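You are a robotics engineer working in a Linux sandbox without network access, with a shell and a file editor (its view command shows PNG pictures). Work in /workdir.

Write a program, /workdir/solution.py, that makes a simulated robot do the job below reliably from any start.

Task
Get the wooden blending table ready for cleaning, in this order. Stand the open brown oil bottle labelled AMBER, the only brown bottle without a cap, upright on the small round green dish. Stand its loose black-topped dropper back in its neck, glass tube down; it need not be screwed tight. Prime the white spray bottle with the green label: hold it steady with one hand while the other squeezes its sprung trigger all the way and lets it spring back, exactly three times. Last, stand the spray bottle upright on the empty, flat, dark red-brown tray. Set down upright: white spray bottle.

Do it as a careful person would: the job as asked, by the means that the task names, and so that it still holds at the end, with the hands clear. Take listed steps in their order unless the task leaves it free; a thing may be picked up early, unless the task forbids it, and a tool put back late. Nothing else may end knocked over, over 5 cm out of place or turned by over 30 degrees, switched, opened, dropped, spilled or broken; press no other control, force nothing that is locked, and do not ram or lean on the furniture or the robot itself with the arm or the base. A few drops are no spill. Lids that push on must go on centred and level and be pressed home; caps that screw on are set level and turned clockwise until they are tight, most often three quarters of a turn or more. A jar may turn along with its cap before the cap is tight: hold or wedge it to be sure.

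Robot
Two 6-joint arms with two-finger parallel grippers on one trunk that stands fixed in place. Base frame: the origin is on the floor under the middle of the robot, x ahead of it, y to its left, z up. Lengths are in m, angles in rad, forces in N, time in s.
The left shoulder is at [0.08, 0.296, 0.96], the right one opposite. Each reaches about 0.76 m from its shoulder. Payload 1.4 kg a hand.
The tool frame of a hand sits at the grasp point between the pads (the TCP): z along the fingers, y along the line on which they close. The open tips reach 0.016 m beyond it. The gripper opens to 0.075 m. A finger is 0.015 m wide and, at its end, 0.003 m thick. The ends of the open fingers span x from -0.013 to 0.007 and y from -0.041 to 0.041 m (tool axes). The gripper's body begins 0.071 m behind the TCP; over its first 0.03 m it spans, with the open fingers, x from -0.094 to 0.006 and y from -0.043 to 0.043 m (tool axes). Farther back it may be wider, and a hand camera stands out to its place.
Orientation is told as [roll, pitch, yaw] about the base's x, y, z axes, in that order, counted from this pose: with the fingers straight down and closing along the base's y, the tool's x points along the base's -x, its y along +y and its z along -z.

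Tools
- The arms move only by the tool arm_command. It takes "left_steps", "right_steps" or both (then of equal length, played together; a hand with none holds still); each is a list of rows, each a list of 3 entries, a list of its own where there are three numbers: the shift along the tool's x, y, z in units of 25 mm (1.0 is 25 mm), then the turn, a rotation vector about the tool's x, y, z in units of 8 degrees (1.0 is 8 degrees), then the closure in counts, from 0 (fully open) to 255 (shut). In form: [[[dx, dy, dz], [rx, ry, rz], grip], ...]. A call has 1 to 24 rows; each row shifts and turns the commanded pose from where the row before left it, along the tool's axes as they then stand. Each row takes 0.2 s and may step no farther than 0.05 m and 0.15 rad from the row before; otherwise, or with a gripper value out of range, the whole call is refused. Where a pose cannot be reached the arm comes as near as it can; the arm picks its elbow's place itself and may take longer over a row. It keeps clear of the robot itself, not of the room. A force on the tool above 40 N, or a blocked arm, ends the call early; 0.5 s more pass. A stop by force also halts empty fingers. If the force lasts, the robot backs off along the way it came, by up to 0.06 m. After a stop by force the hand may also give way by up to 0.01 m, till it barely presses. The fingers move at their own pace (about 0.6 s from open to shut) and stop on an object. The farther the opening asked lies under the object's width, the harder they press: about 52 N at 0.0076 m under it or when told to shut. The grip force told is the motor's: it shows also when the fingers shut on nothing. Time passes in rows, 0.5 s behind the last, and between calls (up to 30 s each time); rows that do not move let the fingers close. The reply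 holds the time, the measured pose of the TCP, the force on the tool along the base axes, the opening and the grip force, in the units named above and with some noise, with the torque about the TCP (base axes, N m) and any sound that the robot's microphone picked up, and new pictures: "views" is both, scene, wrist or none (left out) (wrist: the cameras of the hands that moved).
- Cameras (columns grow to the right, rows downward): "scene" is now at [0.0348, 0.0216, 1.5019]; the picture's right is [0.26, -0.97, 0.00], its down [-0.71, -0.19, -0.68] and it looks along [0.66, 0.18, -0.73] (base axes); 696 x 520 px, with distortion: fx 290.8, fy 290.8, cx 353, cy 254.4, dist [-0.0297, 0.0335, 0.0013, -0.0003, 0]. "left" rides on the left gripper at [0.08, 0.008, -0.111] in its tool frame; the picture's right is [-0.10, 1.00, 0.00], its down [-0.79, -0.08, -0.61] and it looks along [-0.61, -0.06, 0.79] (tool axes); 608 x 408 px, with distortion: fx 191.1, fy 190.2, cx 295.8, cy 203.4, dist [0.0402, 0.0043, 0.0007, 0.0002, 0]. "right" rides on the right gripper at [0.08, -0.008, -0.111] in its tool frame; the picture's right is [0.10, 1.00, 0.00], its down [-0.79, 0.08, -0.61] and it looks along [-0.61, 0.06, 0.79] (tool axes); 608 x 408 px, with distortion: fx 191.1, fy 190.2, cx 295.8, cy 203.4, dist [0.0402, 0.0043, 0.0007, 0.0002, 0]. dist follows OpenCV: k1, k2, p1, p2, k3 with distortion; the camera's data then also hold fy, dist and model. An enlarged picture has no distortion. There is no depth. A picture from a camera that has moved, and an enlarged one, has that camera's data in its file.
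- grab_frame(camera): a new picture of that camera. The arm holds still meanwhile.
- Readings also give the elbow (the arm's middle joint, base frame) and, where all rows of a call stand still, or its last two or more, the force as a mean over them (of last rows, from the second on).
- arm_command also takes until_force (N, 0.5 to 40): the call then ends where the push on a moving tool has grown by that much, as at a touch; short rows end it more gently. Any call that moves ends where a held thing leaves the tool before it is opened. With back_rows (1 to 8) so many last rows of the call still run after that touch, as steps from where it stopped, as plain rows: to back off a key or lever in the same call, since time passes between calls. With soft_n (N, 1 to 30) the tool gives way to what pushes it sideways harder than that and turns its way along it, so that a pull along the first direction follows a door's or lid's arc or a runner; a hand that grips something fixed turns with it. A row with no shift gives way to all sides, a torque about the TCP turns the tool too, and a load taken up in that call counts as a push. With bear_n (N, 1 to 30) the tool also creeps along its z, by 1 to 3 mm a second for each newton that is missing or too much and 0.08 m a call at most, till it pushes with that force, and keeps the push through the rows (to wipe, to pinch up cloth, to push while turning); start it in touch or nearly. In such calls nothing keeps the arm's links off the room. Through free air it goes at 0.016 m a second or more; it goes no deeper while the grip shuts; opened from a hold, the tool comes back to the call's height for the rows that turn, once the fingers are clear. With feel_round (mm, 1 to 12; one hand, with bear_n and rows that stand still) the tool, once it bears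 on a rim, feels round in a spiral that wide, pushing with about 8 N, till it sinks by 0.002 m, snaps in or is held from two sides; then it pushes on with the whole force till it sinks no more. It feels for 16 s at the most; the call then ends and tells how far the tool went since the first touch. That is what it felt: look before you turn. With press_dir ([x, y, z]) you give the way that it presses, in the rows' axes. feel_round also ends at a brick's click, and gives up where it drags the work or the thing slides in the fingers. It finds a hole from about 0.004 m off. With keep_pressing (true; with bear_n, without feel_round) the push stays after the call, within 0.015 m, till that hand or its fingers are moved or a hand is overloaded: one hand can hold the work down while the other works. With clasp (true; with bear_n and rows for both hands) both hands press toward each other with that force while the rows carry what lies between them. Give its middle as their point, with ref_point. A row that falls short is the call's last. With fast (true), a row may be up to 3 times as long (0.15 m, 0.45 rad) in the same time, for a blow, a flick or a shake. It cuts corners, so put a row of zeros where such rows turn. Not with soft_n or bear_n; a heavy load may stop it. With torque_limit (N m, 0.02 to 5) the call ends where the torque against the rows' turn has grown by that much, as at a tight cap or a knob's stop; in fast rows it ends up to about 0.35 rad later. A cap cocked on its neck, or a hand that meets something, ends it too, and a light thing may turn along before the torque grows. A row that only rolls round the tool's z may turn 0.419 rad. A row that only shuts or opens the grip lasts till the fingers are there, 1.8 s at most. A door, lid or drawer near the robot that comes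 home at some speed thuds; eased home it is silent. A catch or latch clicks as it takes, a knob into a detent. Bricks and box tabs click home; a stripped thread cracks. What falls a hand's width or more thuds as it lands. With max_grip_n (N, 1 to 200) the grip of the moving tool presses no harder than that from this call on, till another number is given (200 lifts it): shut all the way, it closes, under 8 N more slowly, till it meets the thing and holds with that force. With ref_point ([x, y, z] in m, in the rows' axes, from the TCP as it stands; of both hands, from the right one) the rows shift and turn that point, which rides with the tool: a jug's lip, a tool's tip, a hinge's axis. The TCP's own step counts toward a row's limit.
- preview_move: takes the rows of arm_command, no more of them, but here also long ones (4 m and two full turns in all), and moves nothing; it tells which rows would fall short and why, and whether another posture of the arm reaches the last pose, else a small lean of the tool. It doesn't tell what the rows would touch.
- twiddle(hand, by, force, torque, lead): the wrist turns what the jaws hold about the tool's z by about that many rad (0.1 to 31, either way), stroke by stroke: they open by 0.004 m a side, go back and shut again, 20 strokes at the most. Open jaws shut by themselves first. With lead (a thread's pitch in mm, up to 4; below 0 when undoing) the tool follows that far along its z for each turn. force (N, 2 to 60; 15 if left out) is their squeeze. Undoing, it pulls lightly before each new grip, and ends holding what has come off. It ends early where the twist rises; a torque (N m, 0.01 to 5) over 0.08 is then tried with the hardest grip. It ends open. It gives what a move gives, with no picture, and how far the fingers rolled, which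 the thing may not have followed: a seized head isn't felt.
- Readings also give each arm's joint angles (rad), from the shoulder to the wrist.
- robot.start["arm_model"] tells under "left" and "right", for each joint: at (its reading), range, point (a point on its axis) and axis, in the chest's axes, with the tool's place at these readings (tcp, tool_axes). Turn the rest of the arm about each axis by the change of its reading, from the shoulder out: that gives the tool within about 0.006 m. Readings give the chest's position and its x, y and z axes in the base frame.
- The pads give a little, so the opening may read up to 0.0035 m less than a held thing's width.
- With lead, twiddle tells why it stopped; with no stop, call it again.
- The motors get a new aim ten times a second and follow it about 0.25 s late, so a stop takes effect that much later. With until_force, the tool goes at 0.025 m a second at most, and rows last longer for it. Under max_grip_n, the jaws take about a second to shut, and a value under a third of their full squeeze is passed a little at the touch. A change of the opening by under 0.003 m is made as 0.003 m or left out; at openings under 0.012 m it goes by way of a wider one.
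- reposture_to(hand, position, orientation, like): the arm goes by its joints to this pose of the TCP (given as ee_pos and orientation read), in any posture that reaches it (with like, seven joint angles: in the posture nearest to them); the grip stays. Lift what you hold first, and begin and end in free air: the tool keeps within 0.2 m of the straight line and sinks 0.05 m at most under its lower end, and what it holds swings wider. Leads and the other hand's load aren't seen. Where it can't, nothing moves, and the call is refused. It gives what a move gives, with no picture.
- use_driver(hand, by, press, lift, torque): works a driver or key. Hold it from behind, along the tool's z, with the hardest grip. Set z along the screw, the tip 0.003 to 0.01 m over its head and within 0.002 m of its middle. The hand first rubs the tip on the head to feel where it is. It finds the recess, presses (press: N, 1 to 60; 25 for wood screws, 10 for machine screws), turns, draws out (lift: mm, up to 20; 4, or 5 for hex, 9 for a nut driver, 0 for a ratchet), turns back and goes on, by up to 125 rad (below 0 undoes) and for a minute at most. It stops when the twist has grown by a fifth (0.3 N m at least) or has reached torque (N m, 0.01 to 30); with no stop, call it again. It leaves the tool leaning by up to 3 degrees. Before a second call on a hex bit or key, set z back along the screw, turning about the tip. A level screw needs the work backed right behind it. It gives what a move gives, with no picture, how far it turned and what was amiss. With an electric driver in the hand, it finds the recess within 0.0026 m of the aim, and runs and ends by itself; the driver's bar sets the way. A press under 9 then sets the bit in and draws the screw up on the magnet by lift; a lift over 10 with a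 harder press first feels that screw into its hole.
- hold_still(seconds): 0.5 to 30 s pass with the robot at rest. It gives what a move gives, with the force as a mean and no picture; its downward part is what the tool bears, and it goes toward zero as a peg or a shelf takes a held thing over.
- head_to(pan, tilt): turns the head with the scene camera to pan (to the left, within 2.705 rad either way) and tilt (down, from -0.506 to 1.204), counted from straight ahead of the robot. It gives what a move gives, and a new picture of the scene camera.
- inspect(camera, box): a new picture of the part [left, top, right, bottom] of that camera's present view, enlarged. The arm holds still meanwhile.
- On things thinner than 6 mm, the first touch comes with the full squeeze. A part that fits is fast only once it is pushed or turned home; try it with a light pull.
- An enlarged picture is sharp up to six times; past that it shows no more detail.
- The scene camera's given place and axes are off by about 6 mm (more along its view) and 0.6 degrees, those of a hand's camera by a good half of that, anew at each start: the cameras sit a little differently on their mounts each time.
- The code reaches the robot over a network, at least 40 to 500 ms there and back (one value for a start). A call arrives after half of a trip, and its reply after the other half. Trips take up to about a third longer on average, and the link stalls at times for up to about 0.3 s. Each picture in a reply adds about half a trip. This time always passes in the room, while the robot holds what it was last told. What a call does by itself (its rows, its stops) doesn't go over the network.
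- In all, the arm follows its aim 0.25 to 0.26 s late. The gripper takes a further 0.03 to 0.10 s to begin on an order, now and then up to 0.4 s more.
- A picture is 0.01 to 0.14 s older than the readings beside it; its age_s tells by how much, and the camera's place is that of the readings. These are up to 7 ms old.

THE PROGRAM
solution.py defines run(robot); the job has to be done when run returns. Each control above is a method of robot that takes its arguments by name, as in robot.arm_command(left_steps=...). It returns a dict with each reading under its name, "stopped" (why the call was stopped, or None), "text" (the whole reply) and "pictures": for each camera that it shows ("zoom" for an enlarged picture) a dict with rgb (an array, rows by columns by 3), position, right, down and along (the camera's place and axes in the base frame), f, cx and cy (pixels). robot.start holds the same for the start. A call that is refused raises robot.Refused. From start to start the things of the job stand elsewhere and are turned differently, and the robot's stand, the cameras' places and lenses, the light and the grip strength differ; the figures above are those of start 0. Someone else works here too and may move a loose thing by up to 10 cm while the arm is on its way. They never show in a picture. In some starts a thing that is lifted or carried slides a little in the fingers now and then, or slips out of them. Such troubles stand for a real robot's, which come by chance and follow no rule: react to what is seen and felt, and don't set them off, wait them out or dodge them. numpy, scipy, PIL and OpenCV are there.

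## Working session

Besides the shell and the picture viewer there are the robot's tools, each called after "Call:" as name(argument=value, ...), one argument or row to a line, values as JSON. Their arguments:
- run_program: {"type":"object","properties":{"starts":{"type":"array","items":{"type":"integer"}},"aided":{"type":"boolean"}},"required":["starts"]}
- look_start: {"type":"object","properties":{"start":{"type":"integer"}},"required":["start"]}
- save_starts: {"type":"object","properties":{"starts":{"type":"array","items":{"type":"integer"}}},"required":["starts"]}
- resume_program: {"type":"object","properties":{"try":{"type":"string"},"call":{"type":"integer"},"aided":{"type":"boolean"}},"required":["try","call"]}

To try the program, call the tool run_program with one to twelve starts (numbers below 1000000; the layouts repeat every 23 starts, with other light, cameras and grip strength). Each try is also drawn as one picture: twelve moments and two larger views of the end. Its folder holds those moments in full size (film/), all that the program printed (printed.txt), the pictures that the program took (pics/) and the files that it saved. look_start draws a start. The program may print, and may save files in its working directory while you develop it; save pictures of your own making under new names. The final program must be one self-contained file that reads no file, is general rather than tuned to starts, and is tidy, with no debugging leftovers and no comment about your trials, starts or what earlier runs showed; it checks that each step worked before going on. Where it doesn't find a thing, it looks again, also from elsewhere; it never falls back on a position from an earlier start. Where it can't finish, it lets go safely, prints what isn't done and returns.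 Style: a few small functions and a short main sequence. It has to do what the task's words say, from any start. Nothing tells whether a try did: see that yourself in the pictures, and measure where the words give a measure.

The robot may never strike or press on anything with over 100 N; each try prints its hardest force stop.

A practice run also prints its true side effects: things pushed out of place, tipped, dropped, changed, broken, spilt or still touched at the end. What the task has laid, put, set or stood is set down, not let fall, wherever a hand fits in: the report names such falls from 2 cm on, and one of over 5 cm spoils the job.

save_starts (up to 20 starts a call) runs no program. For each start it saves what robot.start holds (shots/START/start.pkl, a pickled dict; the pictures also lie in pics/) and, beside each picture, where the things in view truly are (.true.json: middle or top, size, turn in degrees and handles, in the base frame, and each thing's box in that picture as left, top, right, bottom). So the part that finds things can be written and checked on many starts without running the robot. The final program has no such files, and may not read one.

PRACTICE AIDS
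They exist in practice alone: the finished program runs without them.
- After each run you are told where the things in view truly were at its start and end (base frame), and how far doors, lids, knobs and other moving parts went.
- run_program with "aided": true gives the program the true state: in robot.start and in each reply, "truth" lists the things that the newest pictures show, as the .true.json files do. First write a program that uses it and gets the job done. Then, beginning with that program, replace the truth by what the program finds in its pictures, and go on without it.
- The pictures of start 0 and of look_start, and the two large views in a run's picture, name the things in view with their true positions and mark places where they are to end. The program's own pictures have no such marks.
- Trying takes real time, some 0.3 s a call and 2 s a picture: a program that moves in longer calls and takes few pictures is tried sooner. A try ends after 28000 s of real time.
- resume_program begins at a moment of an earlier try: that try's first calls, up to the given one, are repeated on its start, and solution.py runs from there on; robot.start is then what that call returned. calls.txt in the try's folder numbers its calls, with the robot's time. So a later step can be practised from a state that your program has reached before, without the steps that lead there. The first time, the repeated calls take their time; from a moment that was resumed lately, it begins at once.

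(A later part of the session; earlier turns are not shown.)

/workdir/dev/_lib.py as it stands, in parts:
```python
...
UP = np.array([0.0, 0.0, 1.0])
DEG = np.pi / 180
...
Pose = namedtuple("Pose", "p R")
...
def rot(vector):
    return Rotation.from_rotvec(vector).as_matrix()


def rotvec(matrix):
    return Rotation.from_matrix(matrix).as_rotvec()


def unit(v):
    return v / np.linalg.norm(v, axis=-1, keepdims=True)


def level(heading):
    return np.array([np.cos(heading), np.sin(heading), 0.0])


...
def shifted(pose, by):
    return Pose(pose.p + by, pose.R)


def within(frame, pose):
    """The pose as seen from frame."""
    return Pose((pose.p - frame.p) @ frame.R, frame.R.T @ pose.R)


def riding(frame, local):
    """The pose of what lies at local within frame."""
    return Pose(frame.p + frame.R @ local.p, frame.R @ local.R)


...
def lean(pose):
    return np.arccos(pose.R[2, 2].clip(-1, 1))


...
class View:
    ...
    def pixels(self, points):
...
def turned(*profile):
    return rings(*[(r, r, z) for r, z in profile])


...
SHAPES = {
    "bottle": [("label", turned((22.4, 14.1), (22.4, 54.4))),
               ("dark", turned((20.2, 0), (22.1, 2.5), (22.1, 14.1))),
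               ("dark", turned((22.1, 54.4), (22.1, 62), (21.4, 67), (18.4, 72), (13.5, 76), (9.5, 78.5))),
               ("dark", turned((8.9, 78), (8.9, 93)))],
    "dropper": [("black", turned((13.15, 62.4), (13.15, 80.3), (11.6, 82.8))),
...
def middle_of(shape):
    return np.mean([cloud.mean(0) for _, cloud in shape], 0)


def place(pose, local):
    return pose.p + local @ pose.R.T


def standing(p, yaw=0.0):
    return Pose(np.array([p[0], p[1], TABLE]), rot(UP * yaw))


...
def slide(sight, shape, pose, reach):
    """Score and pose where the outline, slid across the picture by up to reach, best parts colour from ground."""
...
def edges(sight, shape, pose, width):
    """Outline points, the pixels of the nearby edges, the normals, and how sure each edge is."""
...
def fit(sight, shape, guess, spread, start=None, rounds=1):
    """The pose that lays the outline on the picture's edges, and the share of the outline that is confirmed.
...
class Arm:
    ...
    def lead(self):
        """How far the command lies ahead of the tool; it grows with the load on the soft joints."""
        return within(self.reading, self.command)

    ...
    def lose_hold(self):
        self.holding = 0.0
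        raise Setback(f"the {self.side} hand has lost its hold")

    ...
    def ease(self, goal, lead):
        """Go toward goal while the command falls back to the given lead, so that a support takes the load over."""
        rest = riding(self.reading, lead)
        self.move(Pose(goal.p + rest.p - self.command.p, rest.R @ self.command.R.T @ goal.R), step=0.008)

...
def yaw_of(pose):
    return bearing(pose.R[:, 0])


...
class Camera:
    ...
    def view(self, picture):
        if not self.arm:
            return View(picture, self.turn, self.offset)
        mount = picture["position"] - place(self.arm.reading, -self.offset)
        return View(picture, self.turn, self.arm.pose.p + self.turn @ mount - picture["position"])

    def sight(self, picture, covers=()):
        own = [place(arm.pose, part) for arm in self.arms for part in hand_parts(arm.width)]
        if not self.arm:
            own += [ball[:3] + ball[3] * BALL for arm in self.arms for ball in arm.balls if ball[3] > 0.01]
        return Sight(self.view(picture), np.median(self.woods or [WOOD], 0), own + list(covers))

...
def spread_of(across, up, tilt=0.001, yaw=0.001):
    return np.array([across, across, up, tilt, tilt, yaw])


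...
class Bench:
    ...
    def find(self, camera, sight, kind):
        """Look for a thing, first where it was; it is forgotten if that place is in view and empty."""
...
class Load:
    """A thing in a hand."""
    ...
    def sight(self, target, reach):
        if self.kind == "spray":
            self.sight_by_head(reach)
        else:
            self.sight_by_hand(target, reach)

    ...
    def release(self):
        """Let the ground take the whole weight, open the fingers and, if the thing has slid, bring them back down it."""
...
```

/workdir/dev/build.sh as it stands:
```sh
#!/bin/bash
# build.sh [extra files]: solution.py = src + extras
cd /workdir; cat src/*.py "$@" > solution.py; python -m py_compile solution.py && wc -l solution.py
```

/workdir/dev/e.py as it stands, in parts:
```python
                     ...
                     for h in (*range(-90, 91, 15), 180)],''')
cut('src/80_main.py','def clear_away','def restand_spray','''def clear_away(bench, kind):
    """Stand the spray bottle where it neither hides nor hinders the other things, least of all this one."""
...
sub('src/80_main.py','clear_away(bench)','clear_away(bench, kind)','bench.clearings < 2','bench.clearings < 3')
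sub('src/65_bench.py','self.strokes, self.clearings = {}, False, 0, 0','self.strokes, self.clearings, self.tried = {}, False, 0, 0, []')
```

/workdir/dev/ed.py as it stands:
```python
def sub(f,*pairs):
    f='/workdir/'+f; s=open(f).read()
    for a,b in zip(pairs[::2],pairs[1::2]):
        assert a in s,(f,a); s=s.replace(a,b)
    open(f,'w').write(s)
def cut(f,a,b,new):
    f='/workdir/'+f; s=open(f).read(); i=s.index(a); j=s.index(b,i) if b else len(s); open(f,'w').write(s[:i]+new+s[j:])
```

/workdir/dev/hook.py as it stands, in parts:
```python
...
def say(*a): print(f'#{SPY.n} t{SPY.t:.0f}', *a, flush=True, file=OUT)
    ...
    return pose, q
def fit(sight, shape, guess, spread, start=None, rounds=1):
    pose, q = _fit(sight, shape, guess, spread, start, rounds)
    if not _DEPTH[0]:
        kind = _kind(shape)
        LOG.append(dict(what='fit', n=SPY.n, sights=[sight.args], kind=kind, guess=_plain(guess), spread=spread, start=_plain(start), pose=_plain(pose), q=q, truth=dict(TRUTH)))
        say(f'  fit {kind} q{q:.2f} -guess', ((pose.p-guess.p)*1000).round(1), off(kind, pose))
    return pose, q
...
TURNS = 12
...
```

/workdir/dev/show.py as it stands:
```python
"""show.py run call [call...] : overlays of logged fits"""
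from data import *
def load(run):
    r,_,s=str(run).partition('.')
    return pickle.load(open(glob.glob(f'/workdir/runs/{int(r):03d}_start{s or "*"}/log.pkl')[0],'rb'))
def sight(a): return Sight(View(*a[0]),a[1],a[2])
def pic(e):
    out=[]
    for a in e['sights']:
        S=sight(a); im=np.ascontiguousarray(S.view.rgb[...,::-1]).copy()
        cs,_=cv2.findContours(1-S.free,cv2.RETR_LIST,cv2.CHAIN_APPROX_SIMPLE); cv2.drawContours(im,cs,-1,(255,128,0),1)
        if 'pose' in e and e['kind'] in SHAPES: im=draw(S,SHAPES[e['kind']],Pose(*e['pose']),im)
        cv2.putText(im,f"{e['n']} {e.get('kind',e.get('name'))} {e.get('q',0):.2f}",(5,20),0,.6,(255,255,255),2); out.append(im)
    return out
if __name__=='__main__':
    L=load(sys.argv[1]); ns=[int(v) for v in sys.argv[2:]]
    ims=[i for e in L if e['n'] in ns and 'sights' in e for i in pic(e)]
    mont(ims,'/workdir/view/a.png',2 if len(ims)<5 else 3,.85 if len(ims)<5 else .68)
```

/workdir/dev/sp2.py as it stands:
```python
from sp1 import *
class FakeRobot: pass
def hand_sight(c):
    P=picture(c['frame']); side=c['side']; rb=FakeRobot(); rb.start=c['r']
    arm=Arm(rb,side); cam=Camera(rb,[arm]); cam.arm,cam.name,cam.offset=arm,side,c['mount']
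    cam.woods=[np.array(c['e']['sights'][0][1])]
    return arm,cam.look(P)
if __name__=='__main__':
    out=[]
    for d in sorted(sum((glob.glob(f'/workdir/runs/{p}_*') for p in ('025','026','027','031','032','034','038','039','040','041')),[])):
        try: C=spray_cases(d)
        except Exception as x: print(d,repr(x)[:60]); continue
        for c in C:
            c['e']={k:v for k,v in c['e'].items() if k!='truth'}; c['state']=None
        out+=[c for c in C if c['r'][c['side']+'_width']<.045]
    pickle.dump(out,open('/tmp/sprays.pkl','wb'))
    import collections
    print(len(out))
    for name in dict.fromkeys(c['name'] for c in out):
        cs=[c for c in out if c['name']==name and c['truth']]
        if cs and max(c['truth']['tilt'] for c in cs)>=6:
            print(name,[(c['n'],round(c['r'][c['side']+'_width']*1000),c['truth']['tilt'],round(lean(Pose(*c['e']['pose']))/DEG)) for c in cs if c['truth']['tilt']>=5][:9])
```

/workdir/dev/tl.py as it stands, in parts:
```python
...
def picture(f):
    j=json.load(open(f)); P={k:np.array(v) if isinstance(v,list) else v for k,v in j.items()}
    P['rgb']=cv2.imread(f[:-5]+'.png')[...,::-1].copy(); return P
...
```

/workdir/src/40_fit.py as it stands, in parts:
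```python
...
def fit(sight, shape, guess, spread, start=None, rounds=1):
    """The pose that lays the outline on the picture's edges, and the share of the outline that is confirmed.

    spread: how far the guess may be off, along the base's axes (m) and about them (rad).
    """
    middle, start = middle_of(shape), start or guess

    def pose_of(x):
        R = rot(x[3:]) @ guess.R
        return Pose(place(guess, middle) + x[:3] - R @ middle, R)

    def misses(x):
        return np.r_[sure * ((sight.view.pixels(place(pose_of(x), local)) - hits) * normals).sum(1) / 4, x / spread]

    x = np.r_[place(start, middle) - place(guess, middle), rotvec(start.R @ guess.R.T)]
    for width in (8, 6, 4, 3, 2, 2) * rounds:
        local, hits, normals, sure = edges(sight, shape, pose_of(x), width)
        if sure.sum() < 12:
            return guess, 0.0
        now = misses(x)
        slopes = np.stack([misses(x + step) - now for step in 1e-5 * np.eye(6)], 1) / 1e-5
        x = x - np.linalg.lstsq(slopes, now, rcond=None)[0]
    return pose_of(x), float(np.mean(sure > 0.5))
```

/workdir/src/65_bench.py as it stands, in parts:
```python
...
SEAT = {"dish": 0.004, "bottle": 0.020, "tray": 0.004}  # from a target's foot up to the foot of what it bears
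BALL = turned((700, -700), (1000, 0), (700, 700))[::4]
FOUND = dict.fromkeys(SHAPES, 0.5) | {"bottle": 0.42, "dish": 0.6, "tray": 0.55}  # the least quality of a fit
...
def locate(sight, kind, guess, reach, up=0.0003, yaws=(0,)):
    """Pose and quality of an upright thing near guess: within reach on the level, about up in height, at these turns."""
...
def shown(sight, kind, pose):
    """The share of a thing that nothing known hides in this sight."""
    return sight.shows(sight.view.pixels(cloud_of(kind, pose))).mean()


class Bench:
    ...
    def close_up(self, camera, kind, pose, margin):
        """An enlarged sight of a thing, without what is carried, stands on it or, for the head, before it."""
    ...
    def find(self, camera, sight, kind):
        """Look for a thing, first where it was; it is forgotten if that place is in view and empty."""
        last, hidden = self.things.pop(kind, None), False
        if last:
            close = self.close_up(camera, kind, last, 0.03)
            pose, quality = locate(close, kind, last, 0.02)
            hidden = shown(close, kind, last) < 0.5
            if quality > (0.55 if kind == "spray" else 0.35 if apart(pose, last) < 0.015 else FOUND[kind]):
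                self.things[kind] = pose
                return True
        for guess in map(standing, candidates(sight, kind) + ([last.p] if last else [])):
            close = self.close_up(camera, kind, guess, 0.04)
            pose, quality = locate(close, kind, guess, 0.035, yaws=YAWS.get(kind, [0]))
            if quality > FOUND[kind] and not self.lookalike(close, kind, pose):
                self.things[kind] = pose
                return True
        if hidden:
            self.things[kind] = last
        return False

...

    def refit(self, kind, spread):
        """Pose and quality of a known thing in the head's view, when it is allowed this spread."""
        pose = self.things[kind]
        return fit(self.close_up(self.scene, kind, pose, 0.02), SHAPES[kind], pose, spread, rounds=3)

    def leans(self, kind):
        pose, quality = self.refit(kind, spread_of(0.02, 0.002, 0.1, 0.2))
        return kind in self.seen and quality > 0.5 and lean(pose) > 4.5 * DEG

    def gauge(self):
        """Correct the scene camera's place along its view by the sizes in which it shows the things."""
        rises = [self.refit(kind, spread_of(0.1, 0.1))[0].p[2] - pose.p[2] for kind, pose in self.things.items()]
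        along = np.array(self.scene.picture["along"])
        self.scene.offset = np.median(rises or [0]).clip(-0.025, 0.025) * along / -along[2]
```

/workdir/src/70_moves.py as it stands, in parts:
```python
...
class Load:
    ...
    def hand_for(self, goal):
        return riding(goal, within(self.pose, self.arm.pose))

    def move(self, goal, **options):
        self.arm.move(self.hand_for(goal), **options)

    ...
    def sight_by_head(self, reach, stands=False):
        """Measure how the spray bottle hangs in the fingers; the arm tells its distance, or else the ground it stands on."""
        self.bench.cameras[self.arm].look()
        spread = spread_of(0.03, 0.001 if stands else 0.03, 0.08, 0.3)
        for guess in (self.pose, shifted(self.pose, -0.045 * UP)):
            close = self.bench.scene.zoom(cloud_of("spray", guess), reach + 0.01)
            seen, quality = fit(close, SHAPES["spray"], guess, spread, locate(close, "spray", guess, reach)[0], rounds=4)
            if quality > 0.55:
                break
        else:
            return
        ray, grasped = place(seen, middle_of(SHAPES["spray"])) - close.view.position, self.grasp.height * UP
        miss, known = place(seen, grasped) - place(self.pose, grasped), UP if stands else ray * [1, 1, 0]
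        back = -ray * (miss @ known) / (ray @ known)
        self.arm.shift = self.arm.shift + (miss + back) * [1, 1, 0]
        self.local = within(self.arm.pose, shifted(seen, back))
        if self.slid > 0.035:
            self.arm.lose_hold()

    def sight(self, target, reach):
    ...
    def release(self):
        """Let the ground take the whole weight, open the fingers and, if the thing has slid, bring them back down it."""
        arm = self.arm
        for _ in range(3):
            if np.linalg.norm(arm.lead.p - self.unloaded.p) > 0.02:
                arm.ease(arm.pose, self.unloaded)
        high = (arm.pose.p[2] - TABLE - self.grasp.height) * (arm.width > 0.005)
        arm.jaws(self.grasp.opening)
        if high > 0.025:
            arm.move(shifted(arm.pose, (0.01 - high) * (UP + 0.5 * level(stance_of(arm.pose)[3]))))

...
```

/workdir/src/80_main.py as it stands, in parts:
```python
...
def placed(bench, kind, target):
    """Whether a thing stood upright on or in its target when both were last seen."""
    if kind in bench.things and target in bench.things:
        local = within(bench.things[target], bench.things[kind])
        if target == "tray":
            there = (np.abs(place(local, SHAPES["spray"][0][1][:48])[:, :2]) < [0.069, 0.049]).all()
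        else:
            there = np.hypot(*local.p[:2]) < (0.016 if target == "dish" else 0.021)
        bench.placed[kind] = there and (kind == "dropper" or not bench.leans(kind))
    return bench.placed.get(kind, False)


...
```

```bash
cd /workdir/dev && cat > sp4.py <<'E'
"""held spray: fits about the grasp point"""
from sp2 import *
R=[c for c in pickle.load(open('/tmp/sprays.pkl','rb')) if c['truth'] and c['e']['q']>.55]
def pfit(sight, shape, guess, spread, start=None, rounds=1, pivot=None):
    middle, start = (middle_of(shape) if pivot is None else pivot), start or guess
    def pose_of(x):
        R = rot(x[3:]) @ guess.R
        return Pose(place(guess, middle) + x[:3] - R @ middle, R)
    def misses(x):
        return np.r_[sure * ((sight.view.pixels(place(pose_of(x), local)) - hits) * normals).sum(1) / 4, x / spread]
    x = np.r_[place(start, middle) - place(guess, middle), rotvec(start.R @ guess.R.T)]
    for width in (8, 6, 4, 3, 2, 2) * rounds:
        local, hits, normals, sure = edges(sight, shape, pose_of(x), width)
        if sure.sum() < 12: return guess, 0.0
        now = misses(x)
        slopes = np.stack([misses(x + step) - now for step in 1e-5 * np.eye(6)], 1) / 1e-5
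        x = x - np.linalg.lstsq(slopes, now, rcond=None)[0]
    return pose_of(x), float(np.mean(sure > 0.5))
def backed(c,S):
    g,seen=Pose(*c['e']['guess']),Pose(*c['e']['pose'])
    ray,gr=place(seen,middle_of(SHAPES['spray']))-S.view.position,.187*UP
    miss,known=place(seen,gr)-place(g,gr),ray*[1,1,0]
    return shifted(seen,-ray*(miss@known)/(ray@known))
def err(c,p):
    T=c['truth']; d=place(p,.135*UP)-T['centre']; r=unit(np.array(T['centre'])*[1,1,0])
    return [d@r*1000,d[2]*1000,lean(p)/DEG-T['tilt']]
if __name__=='__main__':
    sel=[c for i,c in enumerate(R) if i%4==0 or c['truth']['tilt']>=8 or c['r'][c['side']+'_width']>.033]
    print(len(R),len(sel)); out=[]
    for c in sel:
        S=sight(c['e']['sights'][0]); b=backed(c,S); row=[err(c,b)]
        for a in (.0005,.0015,.004):
            p,q=pfit(S,SHAPES['spray'],b,spread_of(a,.03,.15,.3),rounds=3,pivot=.187*UP); row.append(err(c,p))
        out.append(row)
        if c['truth']['tilt']>=9 or abs(np.array(row)[:,2]).max()>3.5: print(c['name'],c['n'],'w',round(c['r'][c['side']+'_width']*1000),'t',c['truth']['tilt'],np.round(row).astype(int).tolist())
    out=np.array(out); print('rms',np.sqrt((out**2).mean(0)).round(1)); print('mean',out.mean(0).round(1))
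E
time python sp4.py
```

```text
450 135
27.35 235 w 30 t 10 [[-10, -1, 0], [-9, -1, -1], [-9, -2, -1], [-6, -4, -1]]
31.54 248 w 34 t 10 [[-3, -2, -6], [-5, 0, -3], [-5, 0, -3], [-3, -1, -2]]
31.54 255 w 33 t 9 [[-6, -2, -3], [-7, -1, -3], [-7, -1, -3], [-7, -1, -3]]
31.54 357 w 35 t 14 [[1, -9, -9], [-4, -3, -4], [-5, -1, -3], [-4, -1, -2]]
31.54 364 w 32 t 14 [[-3, -7, -8], [-7, -3, -4], [-7, -3, -4], [-8, -3, -5]]
31.54 368 w 32 t 15 [[-4, -8, -9], [-8, -3, -5], [-8, -3, -5], [-8, -3, -5]]
32.58 55 w 30 t 10 [[0, 4, -2], [0, 4, -2], [0, 4, -2], [1, 4, -2]]
32.58 58 w 30 t 10 [[-1, 4, -2], [-1, 4, -3], [-1, 4, -3], [0, 4, -3]]
32.58 61 w 30 t 9 [[-4, 4, -2], [-3, 3, -3], [-3, 3, -3], [-3, 3, -3]]
32.58 117 w 32 t 9 [[8, -1, 1], [7, 0, 0], [7, 0, 0], [6, 0, 0]]
32.68 65 w 30 t 9 [[-8, 2, -2], [-5, -1, -3], [-5, -1, -3], [-5, -1, -3]]
41.1673 49 w 34 t 11 [[17, -9, -6], [9, -4, -1], [10, -6, -1], [11, -9, -3]]
41.1673 56 w 34 t 11 [[15, -10, -7], [17, -14, -5], [17, -14, -5], [17, -16, -6]]
41.1673 59 w 34 t 11 [[13, -13, -6], [10, -11, -3], [11, -12, -3], [10, -12, -4]]
rms [[8.6 3.6 2. ]
 [7.8 3.4 1.5]
 [7.7 3.4 1.5]
 [7.1 3.9 1.5]]
mean [[-3.2 -1.  -0.8]
 [-3.  -1.1 -0.5]
 [-2.9 -1.2 -0.5]
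 [-2.3 -1.6 -0.6]]
real	1m26.109s
user	1m25.843s
sys	0m0.428s
```

```bash
cd /workdir && grep -E "PLAN|SETBACK|TEXT [^c]|fit spray|shut" runs/038_start433670/log.txt | cut -c1-170 | head -50; echo; grep -E "PLAN|SETBACK|TEXT [^c]|fit spray|shut" runs/039_start2873/log.txt | cut -c1-170 | tail -24
```

```text
#13 t9   fit spray q0.77 -guess [ 3.6  1.3 -3.1] -true [-1.  -5.3 -3.2] lean 0.0/0 yaw -4/-4
#13 t9   fit spray q0.77 -guess [ 3.6  1.3 -3.1] -true [-1.  -5.3 -3.2] lean 0.0/0 yaw -4/-4
#13 t9   fit spray q0.77 -guess [ 3.6  1.3 -3.1] -true [-1.  -5.3 -3.2] lean 0.0/0 yaw -4/-4
#26 t19 PLAN spray -> None left z0.065 p20 h-4->-45 [0.484 0.171] [ 0.48 -0.09]
#39 t44 shut left 0.0561 42.8 shift [ -1.2 -10.   -6.8] turn [-1.2  1.1  1.6]
#50 t56 TEXT None stopped in row 4 (left hand): the force on the tool passed its limit at 68 N (the readings are from after the stop); the commanded pose is now the measu
#50 t56 SETBACK the left arm was stopped: stopped in row 4 (left hand): the force on the tool passed its limit at 68 N (the readings are from after the stop); the command
#61 t68   fit spray q0.28 -guess [-56.4  -6.8  -0.2] -true [-26.  -19.2  42. ] lean 1.9/3 yaw -5/-5
#61 t68   fit spray q0.32 -guess [-60.5  -5.9   0.3] -true [-28.  -19.   42.3] lean 2.9/3 yaw 1/-5
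#61 t68   fit spray q0.33 -guess [-59.4  -5.5  -1.7] -true [-25.5 -18.2  40.3] lean 3.4/3 yaw 2/-5
#61 t68   fit spray q0.33 -guess [-59.2  -5.3  -2.4] -true [-24.6 -17.9  39.6] lean 3.7/3 yaw 2/-5
#64 t71   fit spray q0.24 -guess [-38.6  -1.7  -2.7] -true [-16.1 -18.4  40.8] lean 1.8/3 yaw -11/-15
#64 t71   fit spray q0.29 -guess [-60.4   2.9  -2. ] -true [-25.  -16.8  41.2] lean 4.1/3 yaw -10/-15
#64 t71   fit spray q0.29 -guess [-61.3   3.4  -3.2] -true [-25.  -16.3  40. ] lean 4.5/3 yaw -6/-15
#64 t71   fit spray q0.32 -guess [-59.4   6.5 -14.9] -true [-14.  -12.9  27.3] lean 8.2/3 yaw -4/-15
#67 t74   fit spray q0.25 -guess [-27.7  -0.5   0.9] -true [-16.8 -18.7  43.9] lean 5.2/4 yaw -20/-26
#67 t74   fit spray q0.26 -guess [-21.9   1.   -2.9] -true [-11.5 -18.   40.1] lean 5.3/4 yaw -20/-26
#67 t74   fit spray q0.26 -guess [-15.4   3.3  -7. ] -true [ -5.7 -16.9  36. ] lean 5.6/4 yaw -20/-26
#67 t74   fit spray q0.25 -guess [ -4.5   4.8 -15.2] -true [  5.2 -15.9  27.8] lean 5.6/4 yaw -20/-26
#70 t78   fit spray q0.24 -guess [-30.1   7.5   1.1] -true [-18.9 -17.   42.4] lean 3.5/5 yaw -29/-37
#70 t78   fit spray q0.22 -guess [-30.7  12.9 -11.8] -true [ -9.7 -15.8  29.8] lean 1.9/5 yaw -29/-37
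#70 t78   fit spray q0.26 -guess [-48.1  23.2 -10.1] -true [-16.2 -12.1  30.5] lean 7.0/5 yaw -27/-37
#70 t78   fit spray q0.29 -guess [-64.4  26.5   5.9] -true [-35.3  -9.5  46.7] lean 6.4/5 yaw -29/-37
#73 t81   fit spray q0.25 -guess [-14.2   5.  -10.4] -true [ -7.2 -19.   31.1] lean 3.6/5 yaw -38/-45
#73 t81   fit spray q0.25 -guess [  1.5   1.  -23.8] -true [  8.7 -22.8  17.8] lean 3.6/5 yaw -38/-45
#73 t81   fit spray q0.26 -guess [ 23.   -2.9 -40.8] -true [ 29.3 -27.2   0.8] lean 3.8/5 yaw -37/-45
#73 t81   fit spray q0.28 -guess [ 35.8  -4.6 -53.3] -true [ 43.8 -30.1 -11.7] lean 3.1/5 yaw -37/-45
#78 t87   fit spray q0.14 -guess [-8.   4.4  2.2] -true [  6.9 -23.5  44.1] lean 1.0/4 yaw -38/-47
#78 t87   fit spray q0.14 -guess [-10.2   6.4   3.7] -true [  4.9 -22.6  45.6] lean 0.9/4 yaw -38/-47
#78 t87   fit spray q0.14 -guess [-9.7  5.9  2.6] -true [  6.  -23.   44.5] lean 0.7/4 yaw -38/-47
#78 t87   fit spray q0.14 -guess [-10.2   6.9   3. ] -true [  5.7 -22.7  44.9] lean 0.7/4 yaw -37/-47
#82 t97 SETBACK the spray came to rest too high
#101 t116   fit spray q0.86 -guess [-24.6  29.   -3.7] -true [-5.9 -1.6  0.2] lean 2.0/1 yaw -46/-47
#101 t116   fit spray q0.86 -guess [-24.6  29.   -3.7] -true [-5.9 -1.6  0.2] lean 2.0/1 yaw -46/-47
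#101 t116   fit spray q0.86 -guess [-24.6  29.   -3.7] -true [-5.9 -1.6  0.3] lean 2.0/1 yaw -46/-47
#101 t116   fit spray q0.86 -guess [-24.6  29.   -3.7] -true [-5.9 -1.6  0.2] lean 2.0/1 yaw -46/-47
#107 t123   fit spray q0.73 -guess [-23.6   4.   20.3] -true [-5.9 -1.7 -0.7] lean 2.6/3 yaw -46/-46
#107 t123   fit spray q0.72 -guess [-23.8   4.1  20.4] -true [-6.  -1.7 -0.6] lean 2.6/3 yaw -46/-46
#107 t123   fit spray q0.72 -guess [-23.8   4.1  20.4] -true [-6.  -1.7 -0.6] lean 2.6/3 yaw -46/-46
#107 t123   fit spray q0.72 -guess [-23.8   4.1  20.4] -true [-6.  -1.7 -0.6] lean 2.6/3 yaw -46/-46
#114 t130   fit spray q0.74 -guess [-25.9   6.   14.7] -true [-5.3 -2.6  0.3] lean 0.2/1 yaw -45/-45
#114 t130   fit spray q0.74 -guess [-25.9   6.   14.7] -true [-5.3 -2.6  0.3] lean 0.2/1 yaw -45/-45
#114 t130   fit spray q0.74 -guess [-25.9   6.   14.7] -true [-5.3 -2.6  0.3] lean 0.2/1 yaw -45/-45
#114 t130   fit spray q0.74 -guess [-25.9   6.   14.7] -true [-5.3 -2.6  0.3] lean 0.2/1 yaw -45/-45
#127 t150 PLAN bottle -> dish left z0.056 p25 h10->10 [0.686 0.272] [0.565 0.35 ]
#145 t178 shut left 0.043 16.2 shift [  5.  -11.1  -2.1] turn [-1.1  1.7  0.9]
#185 t219 PLAN dropper -> bottle left z0.076 p30 h0->-10 [0.569 0.445] [0.572 0.355]
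#199 t242 shut left 0.0271 16.5 shift [  4.6 -10.6  -1. ] turn [-0.6  2.  -0.2]
#268 t318 shut left 0.0564 42.6 shift [-0.1 -5.  -5.1] turn [-1.5  1.8  1.1]
#283 t338 shut right 0.0522 54.1 shift [ 1.1 -1.1 -2.1] turn [0.6 1.1 2.7]

#298 t308   fit spray q0.86 -guess [ 9.1 -7.2 -4.7] -true [nan nan nan] lean 1.9/0 yaw -109/-180
#298 t308   fit spray q0.85 -guess [ 9.  -7.2 -4.7] -true [nan nan nan] lean 1.9/0 yaw -109/-180
#298 t308   fit spray q0.85 -guess [ 9.  -7.2 -4.7] -true [nan nan nan] lean 1.9/0 yaw -109/-180
#298 t308   fit spray q0.85 -guess [ 9.  -7.2 -4.7] -true [nan nan nan] lean 1.9/0 yaw -109/-180
#302 t311   fit spray q0.87 -guess [-5.8  0.2  6.2] -true [nan nan nan] lean 2.3/0 yaw -124/-180
#302 t311   fit spray q0.87 -guess [-5.8  0.2  6.2] -true [nan nan nan] lean 2.3/0 yaw -124/-180
#302 t311   fit spray q0.87 -guess [-5.8  0.2  6.2] -true [nan nan nan] lean 2.3/0 yaw -124/-180
#302 t311   fit spray q0.87 -guess [-5.8  0.2  6.2] -true [nan nan nan] lean 2.3/0 yaw -124/-180
#309 t318   fit spray q0.90 -guess [ 0.3 -6.8 -4.4] -true [nan nan nan] lean 3.9/0 yaw -105/-180
#309 t318   fit spray q0.90 -guess [ 1.5 -7.2 -5.7] -true [nan nan nan] lean 3.8/0 yaw -106/-180
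#309 t318   fit spray q0.90 -guess [ 1.2 -7.2 -5.5] -true [nan nan nan] lean 3.8/0 yaw -106/-180
#309 t318   fit spray q0.90 -guess [ 1.3 -7.2 -5.5] -true [nan nan nan] lean 3.8/0 yaw -106/-180
#316 t324   fit spray q0.74 -guess [-13.4   6.1  11.2] -true [nan nan nan] lean 1.5/0 yaw -105/-180
#316 t324   fit spray q0.79 -guess [-20.9   8.7  19.6] -true [nan nan nan] lean 2.3/0 yaw -104/-180
#316 t324   fit spray q0.81 -guess [-21.1   8.8  19.8] -true [nan nan nan] lean 2.2/0 yaw -104/-180
#316 t324   fit spray q0.82 -guess [-21.8   9.   20.6] -true [nan nan nan] lean 2.4/0 yaw -104/-180
#320 t327   fit spray q0.92 -guess [-26.8  12.2  21.1] -true [nan nan nan] lean 2.4/0 yaw -106/-180
#320 t327   fit spray q0.92 -guess [-27.1  12.3  21.5] -true [nan nan nan] lean 2.4/0 yaw -106/-180
#320 t327   fit spray q0.93 -guess [-26.7  12.1  20.9] -true [nan nan nan] lean 2.4/0 yaw -106/-180
#320 t327   fit spray q0.92 -guess [-27.1  12.3  21.5] -true [nan nan nan] lean 2.4/0 yaw -106/-180
#329 t337   fit spray q0.92 -guess [-28.3  12.5  16.7] -true [nan nan nan] lean 1.9/0 yaw -105/-180
#329 t337   fit spray q0.91 -guess [-28.4  12.5  17. ] -true [nan nan nan] lean 2.0/0 yaw -105/-180
#329 t337   fit spray q0.92 -guess [-28.3  12.5  16.8] -true [nan nan nan] lean 1.9/0 yaw -105/-180
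#329 t337   fit spray q0.91 -guess [-28.5  12.5  17. ] -true [nan nan nan] lean 1.9/0 yaw -105/-180
```

```bash
cd /workdir && for d in runs/02[2-9]_* runs/03[0-9]_* runs/04*; do f=$d/log.txt; [ -f $f ] && grep -B400 -E "SETBACK the (left|right) (hand has lost|arm was stopped)" $f | grep -E "PLAN|SETBACK the (left|right) (hand has lost|arm was stopped)" | grep -B1 "SETBACK" | grep -A1 "PLAN spray" | sed "s|^|$(basename $d) |" | cut -c1-190; done
```

```text
022_start8 #8 t9 PLAN spray -> None right z0.188 p0 h33->-0 [ 0.48  -0.094] [ 0.605 -0.24 ]
022_start8 #38 t44 SETBACK the right hand has lost its hold
023_start17 #386 t411 PLAN spray -> None left z0.188 p0 h-13->-15 [0.469 0.268] [0.52 0.09]
023_start17 #411 t440 SETBACK the left hand has lost its hold
023_start22 #242 t356 PLAN spray -> None right z0.188 p0 h12->15 [ 0.6   -0.184] [ 0.545 -0.15 ]
023_start22 #267 t397 SETBACK the right hand has lost its hold
023_start22 --
023_start22 #386 t578 PLAN spray -> tray right z0.188 p0 h-17->21 [ 0.54  -0.144] [ 0.477 -0.284]
023_start22 #409 t618 SETBACK the right hand has lost its hold
031_start45 #225 t331 PLAN spray -> None right z0.187 p0 h15->15 [ 0.603 -0.181] [ 0.57 -0.15]
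031_start45 #265 t396 SETBACK the right hand has lost its hold
032_start65 #187 t150 PLAN spray -> None left z0.065 p20 h-31->-45 [0.43  0.001] [ 0.45 -0.12]
032_start65 #213 t186 SETBACK the left hand has lost its hold
032_start68 #225 t204 PLAN spray -> None right z0.187 p0 h15->15 [ 0.609 -0.185] [ 0.55 -0.15]
032_start68 #252 t234 SETBACK the right hand has lost its hold
038_start269402 #272 t245 PLAN spray -> tray left z0.187 p0 h-45->-55 [ 0.452 -0.175] [ 0.578 -0.068]
038_start269402 #300 t276 SETBACK the left hand has lost its hold
038_start433670 #26 t19 PLAN spray -> None left z0.065 p20 h-4->-45 [0.484 0.171] [ 0.48 -0.09]
038_start433670 #50 t56 SETBACK the left arm was stopped: stopped in row 4 (left hand): the force on the tool passed its limit at 68 N (the readings are from after the stop); the commanded p
039_start2573 #190 t199 PLAN spray -> tray left z0.187 p0 h-42->-24 [ 0.538 -0.072] [ 0.397 -0.144]
039_start2573 #209 t224 SETBACK the left arm was stopped: stopped in row 1 (left hand): the held thing left the tool; the commanded pose is now the measured one
041_start1673 #20 t17 PLAN spray -> None right z0.187 p0 h-12->60 [ 0.564 -0.197] [0.46 0.24]
041_start1673 #59 t68 SETBACK the right hand has lost its hold
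```

```bash
cd /workdir/dev && cat rel.py ln.py; grep -n "class\|def " sim.py; cat > ln2.py <<'E'
"""tilt-free fits at the survey's first look for the bottle"""
from show import *
for run in sys.argv[1:]:
    L=load(run); shown_=0
    for i,e in enumerate(L):
        if e['what']=='locate' and e['kind']=='bottle' and e['reach']==.02:
            T=e['truth'].get('bottle'); g=Pose(*e['guess'])
            t=min(T,key=lambda t:np.linalg.norm(np.array(t['centre'])-g.p)) if T else dict(tilt=-1,centre=[0,0,0])
            if g.p[2]<.933 or shown_>3: continue
            shown_+=1; S=sight(e['sights'][0]); out=[]
            for st in (None,Pose(*e['pose'])):
                p,q=fit(S,SHAPES['bottle'],g,spread_of(.02,.002,.1,.2),st,3)
                out.append(f"q{q:.2f} s{slide(S,SHAPES['bottle'],p,.002)[0]:.2f} lean {lean(p)/DEG:.1f} d{((place(p,.0465*UP)-t['centre'])*1000).round() if T else ''}")
            print(run,e['n'],'true',t['tilt'],f"upright q{e['q']:.2f}",*out,sep=' | ')
E
python ln2.py 41.773 41.1 41.2 39.773 40.773
```

```text
def run(robot):
    global SPY
    SPY = robot = Spy(robot)
    pics = {s: robot.grab_frame(camera=s)['pictures'][s] for s in ('left', 'right')}
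    robot.start = dict(robot.start, pictures=pics)
    Camera.find_mount = lambda *a: None
    b = Bench(robot); arm = b.arms[0]
    arm.shift = np.array([-4.7, 3.9, -3.3]) / 1000; arm.turn = rot(np.array([-.6, 1.2, 1.7]) * DEG)
    arm.grasp, arm.grip, b.things['spray'] = BODY[0], SHUT, standing([.43, 0], -31 * DEG)
    load = Load(b, arm, 'spray', BODY[0])
    arm.command = Pose(np.array([0.43587791434487194, -0.0103046277730061, 1.127649099403068]), rot([0.3812643879472884, 1.6213411414687413, -0.48732678026605686]))
    _send = Arm.send
    def send(self, rows, **k):
        _send(self, rows, **k); robot.grab_frame(camera='scene'); t = TRUTH['spray'][0]
        print(stance_of(self.pose)[:3], round(stance_of(self.pose)[4] / DEG), self.lead.p * 1000, self.width, t['centre'], t['tilt'], t['yaw'])
    Arm.send = send
    load.release(); let_go(b, arm)
"""lean and offset of placed things as the head shows them"""
from show import *
for d in sorted(sum((glob.glob(f'/workdir/runs/{p}_*') for p in sys.argv[1:]),[])):
    L=pickle.load(open(d+'/log.pkl','rb')); out=[]; lastloc={}
    for e in L:
        if e['what']=='locate': lastloc[e['kind']]=e
        if e['what']=='state':
            T=e['things']
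            for k,t in (('bottle','dish'),('spray','tray')):
                if k in T and t in T and apart(Pose(*T[k]),Pose(*T[t]))<.035 and e['n']-lastloc[k]['n']<8:
                    x=lastloc[k]; S=sight(x['sights'][0]); P=seen=Pose(*T[k])
                    for _ in range(3): seen,q=fit(S,SHAPES[k],P,spread_of(.02,.002,.1,.2 if k=='spray' else .001),seen)
                    loc=within(Pose(*T[t]),P).p[:2]*1000; foot=within(Pose(*T[t]),seen).p[:2]*1000
                    out.append((k,f"{k[0]} {np.hypot(*loc):.0f}/{np.hypot(*foot):.0f} L{lean(seen)/DEG:.1f} q{x['q']:.2f}/{q:.2f}" if k=='bottle' else f"s {loc.round()} {foot.round()} L{lean(seen)/DEG:.1f} q{x['q']:.2f}/{q:.2f}"))
    b=[o for k,o in out if k=='bottle']; s=[o for k,o in out if k=='spray']
    print(d.split('/')[-1][1:].replace('_start','.'),' | '.join(b[:1]+b[-1:]+s[-1:]))
6:class Fake:
7:    def __init__(s,start): s.start=start; s.r={k:v for k,v in start.items() if k!='pictures'}; s.r['stopped']=None
8:    def arm_command(s,**k):
14:def layout(s):
24:def trial(a):
42:    def hidden(k):
45:    def survey(b,kinds=THINGS):
47:    def init(b,robot):
49:    def carry(b,plan,target=None):
53:    def search(b,k): log.append('search '+k); k=k if k in T else FALLEN[k]; b.things[k]=T[k]
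54:    def stand_up(b,plan,kind,target):
57:    def lay(b,plan):
61:    def prime(b):
64:    def settle(b,*a): b.seated=True
41.773 | 70 | true | 8 | upright q0.31 | q0.75 s0.72 lean 8.4 d[ 8.  3. -1.] | q0.75 s0.72 lean 8.3 d[ 7.  3. -1.]
41.1 | 67 | true | 10 | upright q0.35 | q0.83 s0.73 lean 9.5 d[ 6. -3. -1.] | q0.78 s0.71 lean 9.5 d[ 6. -3. -1.]
41.2 | 67 | true | 10 | upright q0.31 | q0.35 s0.21 lean 1.6 d[ 1. -7. -2.] | q0.65 s0.51 lean 10.0 d[ 9.  0. -2.]
39.773 | 71 | true | -1 | upright q0.72 | q0.76 s0.66 lean 0.5 d | q0.75 s0.66 lean 0.6 d
39.773 | 149 | true | -1 | upright q0.45 | q0.72 s0.60 lean 8.0 d | q0.72 s0.60 lean 8.0 d
39.773 | 207 | true | -1 | upright q0.43 | q0.72 s0.59 lean 8.0 d | q0.72 s0.59 lean 8.0 d
39.773 | 250 | true | -1 | upright q0.44 | q0.72 s0.58 lean 8.0 d | q0.72 s0.60 lean 8.0 d
40.773 | 79 | true | 0 | upright q0.69 | q0.70 s0.67 lean 0.5 d[4. 0. 0.] | q0.72 s0.67 lean 0.5 d[4. 0. 0.]
40.773 | 169 | true | 0 | upright q0.64 | q0.66 s0.62 lean 0.4 d[6. 2. 0.] | q0.68 s0.62 lean 0.4 d[6. 2. 0.]
40.773 | 226 | true | 0 | upright q0.64 | q0.63 s0.61 lean 0.4 d[4. 2. 0.] | q0.63 s0.61 lean 0.4 d[4. 2. 0.]
40.773 | 280 | true | 0 | upright q0.64 | q0.63 s0.61 lean 0.3 d[4. 1. 0.] | q0.64 s0.61 lean 0.3 d[4. 1. 0.]
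```

```bash
cd /workdir && cp -r src dev/src_041 && cd dev && python - <<'E'
from ed import *
import os; os.chdir('/workdir')
sub('src/40_fit.py',
'''def fit(sight, shape, guess, spread, start=None, rounds=1):''','''def fit(sight, shape, guess, spread, start=None, rounds=1, pivot=None):''',
'''along the base's axes (m) and about them (rad).
    """
    middle, start = middle_of(shape), start or guess
''','''along the base's axes (m) and about them (rad), at its middle or at pivot.
    """
    middle, start = middle_of(shape) if pivot is None else pivot, start or guess
''')
sub('src/65_bench.py',
'''BALL = turned(''','''LEANING = 4.5 * DEG
BALL = turned(''',
'''        """Look for a thing, first where it was; it is forgotten if that place is in view and empty."""''',
'''        """Look for a thing, first where it was, leaning on a rim or not; it is forgotten if that place is in view and empty."""''',
'''            pose, quality = locate(close, kind, last, 0.02)
            hidden = shown(close, kind, last) < 0.5
''','''            pose, quality = locate(close, kind, Pose(last.p, rot(UP * yaw_of(last))), 0.02)
            hidden = shown(close, kind, last) < 0.5
            if kind != "dropper" and (self.placed.get(kind) or lean(last) > LEANING):
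                tilted, sure = fit(close, SHAPES[kind], last, spread_of(0.02, 0.002, 0.1, 0.2), pose, rounds=3)
                if sure > 0.55 and lean(tilted) > LEANING:
                    pose, quality = tilted, sure
''')
cut('src/65_bench.py','    def refit(self, kind, spread):','        along = np.array(self.scene.picture["along"])','''    def gauge(self):
        """Correct the scene camera's place along its view by the sizes in which it shows the things."""
        rises = [fit(self.close_up(self.scene, kind, pose, 0.02), SHAPES[kind], pose, spread_of(0.1, 0.1), rounds=3)[0].p[2] - pose.p[2]
                 for kind, pose in self.things.items()]
''')
sub('src/80_main.py','''        bench.placed[kind] = there and (kind == "dropper" or not bench.leans(kind))''','''        bench.placed[kind] = there and lean(bench.things[kind]) < LEANING''')
sub('src/70_moves.py',
'''        self.local = within(self.arm.pose, shifted(seen, back))
        if self.slid > 0.035:
            self.arm.lose_hold()
''','''        seen = shifted(seen, back)
        if not stands:
            seen = fit(close, SHAPES["spray"], seen, spread_of(0.001, 0.03, 0.15, 0.3), rounds=3, pivot=grasped)[0]
        self.local = within(self.arm.pose, seen)
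        if self.slid > 0.035 and self.sunk > 0.03:
            self.arm.lose_hold()
''',
'''        """Let the ground take the whole weight, open the fingers and, if the thing has slid, bring them back down it."""
        arm = self.arm
        for _ in range(3):
            if np.linalg.norm(arm.lead.p - self.unloaded.p) > 0.02:
                arm.ease(arm.pose, self.unloaded)
''','''        """Let the ground take the whole weight, upright; open the fingers and, if the thing has slid, bring them back down it."""
        arm, upright = self.arm, self.hand_for(standing(self.pose.p, yaw_of(self.pose)))
        for _ in range(14):
            if arm.command.p[2] > riding(arm.reading, self.unloaded).p[2] + 0.012:
                arm.move(Pose(np.r_[upright.p[:2], arm.pose.p[2] - 0.012], upright.R), step=0.008)
''')
sub('dev/hook.py','''def fit(sight, shape, guess, spread, start=None, rounds=1):
    pose, q = _fit(sight, shape, guess, spread, start, rounds)''','''def fit(sight, shape, guess, spread, start=None, rounds=1, pivot=None):
    pose, q = _fit(sight, shape, guess, spread, start, rounds, pivot)''')
E
cd /workdir; diff dev/src_041/65_bench.py src/65_bench.py; sed -n 24,80p dev/sim.py; cat dev/ed.py
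```

```text
6a7
> LEANING = 4.5 * DEG
140c141
<         """Look for a thing, first where it was; it is forgotten if that place is in view and empty."""
---
>         """Look for a thing, first where it was, leaning on a rim or not; it is forgotten if that place is in view and empty."""
144c145
<             pose, quality = locate(close, kind, last, 0.02)
---
>             pose, quality = locate(close, kind, Pose(last.p, rot(UP * yaw_of(last))), 0.02)
145a147,150
>             if kind != "dropper" and (self.placed.get(kind) or lean(last) > LEANING):
>                 tilted, sure = fit(close, SHAPES[kind], last, spread_of(0.02, 0.002, 0.1, 0.2), pose, rounds=3)
>                 if sure > 0.55 and lean(tilted) > LEANING:
>                     pose, quality = tilted, sure
174,182d178
<     def refit(self, kind, spread):
<         """Pose and quality of a known thing in the head's view, when it is allowed this spread."""
<         pose = self.things[kind]
<         return fit(self.close_up(self.scene, kind, pose, 0.02), SHAPES[kind], pose, spread, rounds=3)
< 
<     def leans(self, kind):
<         pose, quality = self.refit(kind, spread_of(0.02, 0.002, 0.1, 0.2))
<         return kind in self.seen and quality > 0.5 and lean(pose) > 4.5 * DEG
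< 
185c181,182
<         rises = [self.refit(kind, spread_of(0.1, 0.1))[0].p[2] - pose.p[2] for kind, pose in self.things.items()]
---
>         rises = [fit(self.close_up(self.scene, kind, pose, 0.02), SHAPES[kind], pose, spread_of(0.1, 0.1), rounds=3)[0].p[2] - pose.p[2]
>                  for kind, pose in self.things.items()]
def trial(a):
    global B
    s,seed=a; rng=np.random.default_rng(1000*s+seed); T,edge,clut=layout(s); d,_=shot(s); V=View(d['pictures']['scene']); log=[]
    FK=os.environ.get('FALL'); o=np.array(eval(os.environ.get('OFF','0,0'))+(0,))/1000
    T={k:shifted(v,o) for k,v in T.items()}; edge+=o[0]; clut=[(b[0]+o[0],b[1]+o[1],*b[2:]) for b in clut]
    if FK:
        src=T.pop(FK)
        for _ in range(1000):
            u=rng.random(); q=standing(src.p*u+(1-u)*T['dish'].p+rng.normal(size=3)*.05,rng.uniform(0,6.28))
            balls=np.c_[place(q,LOADS[FALLEN[FK]][:,:3]),LOADS[FALLEN[FK]][:,3]]
            if q.p[0]>edge+.05 and gaps(balls,clut+[b for k in T for b in blocks_of(k,shifted(T[k],.03*UP*(k in('dish','tray'))))]).min()>.003: break
        T[FALLEN[FK]]=q; log.append(f'[{q.p[:2].round(2)} {yaw_of(q)/DEG:.0f}]')
        if FK=='dropper': T['bottle']=shifted(T['dish'],.004*UP)
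    elif seed:
        for _ in range(100):
            k=['bottle','dropper','dish','tray','spray'][rng.integers(5)]; q=shifted(T[k],level(rng.uniform(0,7))*rng.uniform(.04,.1))
            if q.p[0]>edge+RAD[k] and all(apart(q,T[o])>RAD[k]+RAD[o]+.01 for o in T if o!=k) and gaps(np.array([[*q.p[:2],TABLE+.05,RAD[k]]]),clut)[0]>.01 and min(np.hypot(q.p[0]-.08,q.p[1]-y) for y in(.3,-.3))<.68:
                T[k]=q; log.append(f'[{k} moved]'); break
    def hidden(k):
        free=uncovered(V,[place(T['spray'],c) for _,c in SHAPES['spray']])
        return k!='spray' and np.hypot(*T['spray'].p[:2])<np.hypot(*T[k].p[:2]) and sample(free,V.pixels(cloud_of(k,T[k]))).mean()<.55
    def survey(b,kinds=THINGS):
        b.seen={k for k in T if k.split()[-1] in kinds and not hidden(k)}; b.things.update({k:T[k] for k in b.seen}); b.edge,b.clutter=edge,clut
    def init(b,robot):
        global B; B=b; binit(b,robot)
    def carry(b,plan,target=None):
        if plan: log.append(f"{plan.kind}>{target or plan.goal.p[:2].round(2)}:{plan.arm.side[0]}{'n' if plan.grasp.height>.1 else ''}")
        ocarry(b,plan,target); p=b.things[plan.kind]
        T[plan.kind]=Pose(p.p+rng.normal(size=3)*[.003,.003,0]*(target is None),rot(UP*rng.normal()*.03)@p.R)
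    def search(b,k): log.append('search '+k); k=k if k in T else FALLEN[k]; b.things[k]=T[k]
    def stand_up(b,plan,kind,target):
        log.append(f'UP:{plan.arm.side[0]}'); ostand(b,plan,kind,target); del T[plan.kind]; T[kind]=b.things[kind]
        if FK: raise StopIteration
    def lay(b,plan):
        log.append(f'lay>{plan.goal.p[:2].round(2)}:{plan.arm.side[0]}{plan.grasp.pitch/DEG:.0f}'); olay(b,plan); p=plan.goal
        T[plan.kind]=Pose(p.p+rng.normal(size=3)*[.008,.008,0],rot(UP*rng.normal()*.08)@p.R)
    M.stand_up=stand_up; M.lay_nearer=lay
    def prime(b):
        oprime(b)
        if b.strokes==3: log.append('prime')
    def settle(b,*a): b.seated=True
    M.Bench.survey=survey; M.Bench.__init__=init; M.carry=carry; M.search=search; M.settle=settle; M.STEPS[2]=(*M.STEPS[2][:2],prime); M.TURNS=6 if FK else 12
    out=io.StringIO(); t=time.time()
    with contextlib.redirect_stdout(out):
        try: M.run(Fake(d))
        except StopIteration: print('Done.')
    out=out.getvalue().strip().split('\n')
    return out[-1]=='Done.',len([l for l in log if '>' in l]),f"{s}/{seed} {time.time()-t:.0f}s {' '.join(log)} {sorted(set(out[:-1])) or ''} {'' if out[-1]=='Done.' else 'FAIL'}"
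binit=M.Bench.__init__; ocarry=M.carry; ostand=M.stand_up; olay=M.lay_nearer; oprime=M.prime
M.Camera.zoom=M.Camera.find_mount=M.confirm=M.sight_in=M.Load.sight=M.Load.sight_by_head=M.Bench.gauge=lambda *a,**k:None
if __name__=='__main__':
    ss=eval(sys.argv[1]); seeds=eval(sys.argv[2]); R=[]
    with Pool(2) as p:
        for r in p.imap(trial,[(s,k) for s in ss for k in seeds]):
            R.append(r)
            if len(sys.argv)>3 or not r[0] or r[1]>5 or "'" in r[2]: print(r[2],flush=True)
    print('ok',sum(r[0] for r in R),'of',len(R),'mean carries',np.mean([r[1] for r in R]),'neck',np.mean([r[2].count(':ln')+r[2].count(':rn') for r in R]))
def sub(f,*pairs):
    f='/workdir/'+f; s=open(f).read()
    for a,b in zip(pairs[::2],pairs[1::2]):
        assert a in s,(f,a); s=s.replace(a,b)
    open(f,'w').write(s)
def cut(f,a,b,new):
    f='/workdir/'+f; s=open(f).read(); i=s.index(a); j=s.index(b,i) if b else len(s); open(f,'w').write(s[:i]+new+s[j:])
```

```bash
cd /workdir
cat > dev/offc.py <<'E'


# fixture: the bottle is first stood off-centre (on the rim, or less far and overlooked till the dropper is in);
# and the hold on the spray is once declared lost in mid-air
_seats = seats; _placed = placed; FIRST = [True]; MODE = []
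def seats(bench, target):
    goals, costs = _seats(bench, target)
    if target == 'dish' and FIRST[0]:
        MODE[:] = [int(goals[0].p[0] * 200) % 2]; say('PLAN mode', MODE)
        goals = [shifted(g, (0.018, 0.011)[MODE[0]] * level(goals[0].p[1] * 40)) for g in goals]
    return goals, costs
def placed(bench, kind, target):
    r = _placed(bench, kind, target)
    if kind == 'bottle' and 'bottle' in bench.handled and FIRST[0]:
        if not MODE[0] or not r: FIRST[0] = False
        elif bench.seated: FIRST[0] = r = bench.placed['bottle'] = False
    say('PLACED', kind, r); return r
_co = Load.carry_over; ONCE = [True]
def _c(self, goal, target):
    if self.kind == 'spray' and ONCE[0]:
        ONCE[0] = False; self.sight(None, 0.03)
        self.move(Pose(self.pose.p, rot(9 * DEG * self.arm.pose.R[:, 1]) @ self.pose.R), near=0.004); self.sight(None, 0.03)
        self.arm.lose_hold()
    _co(self, goal, target)
Load.carry_over = _c
STEPS = STEPS[:2]; TURNS = 8
E
dev/build.sh dev/hook.py dev/offc.py; cd dev; time python sim.py 'range(23)' '[0]'
```

```text
1747 solution.py
ok 23 of 23 mean carries 3.9130434782608696 neck 0.8695652173913043
real	1m53.000s
user	3m26.048s
sys	0m2.854s
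```

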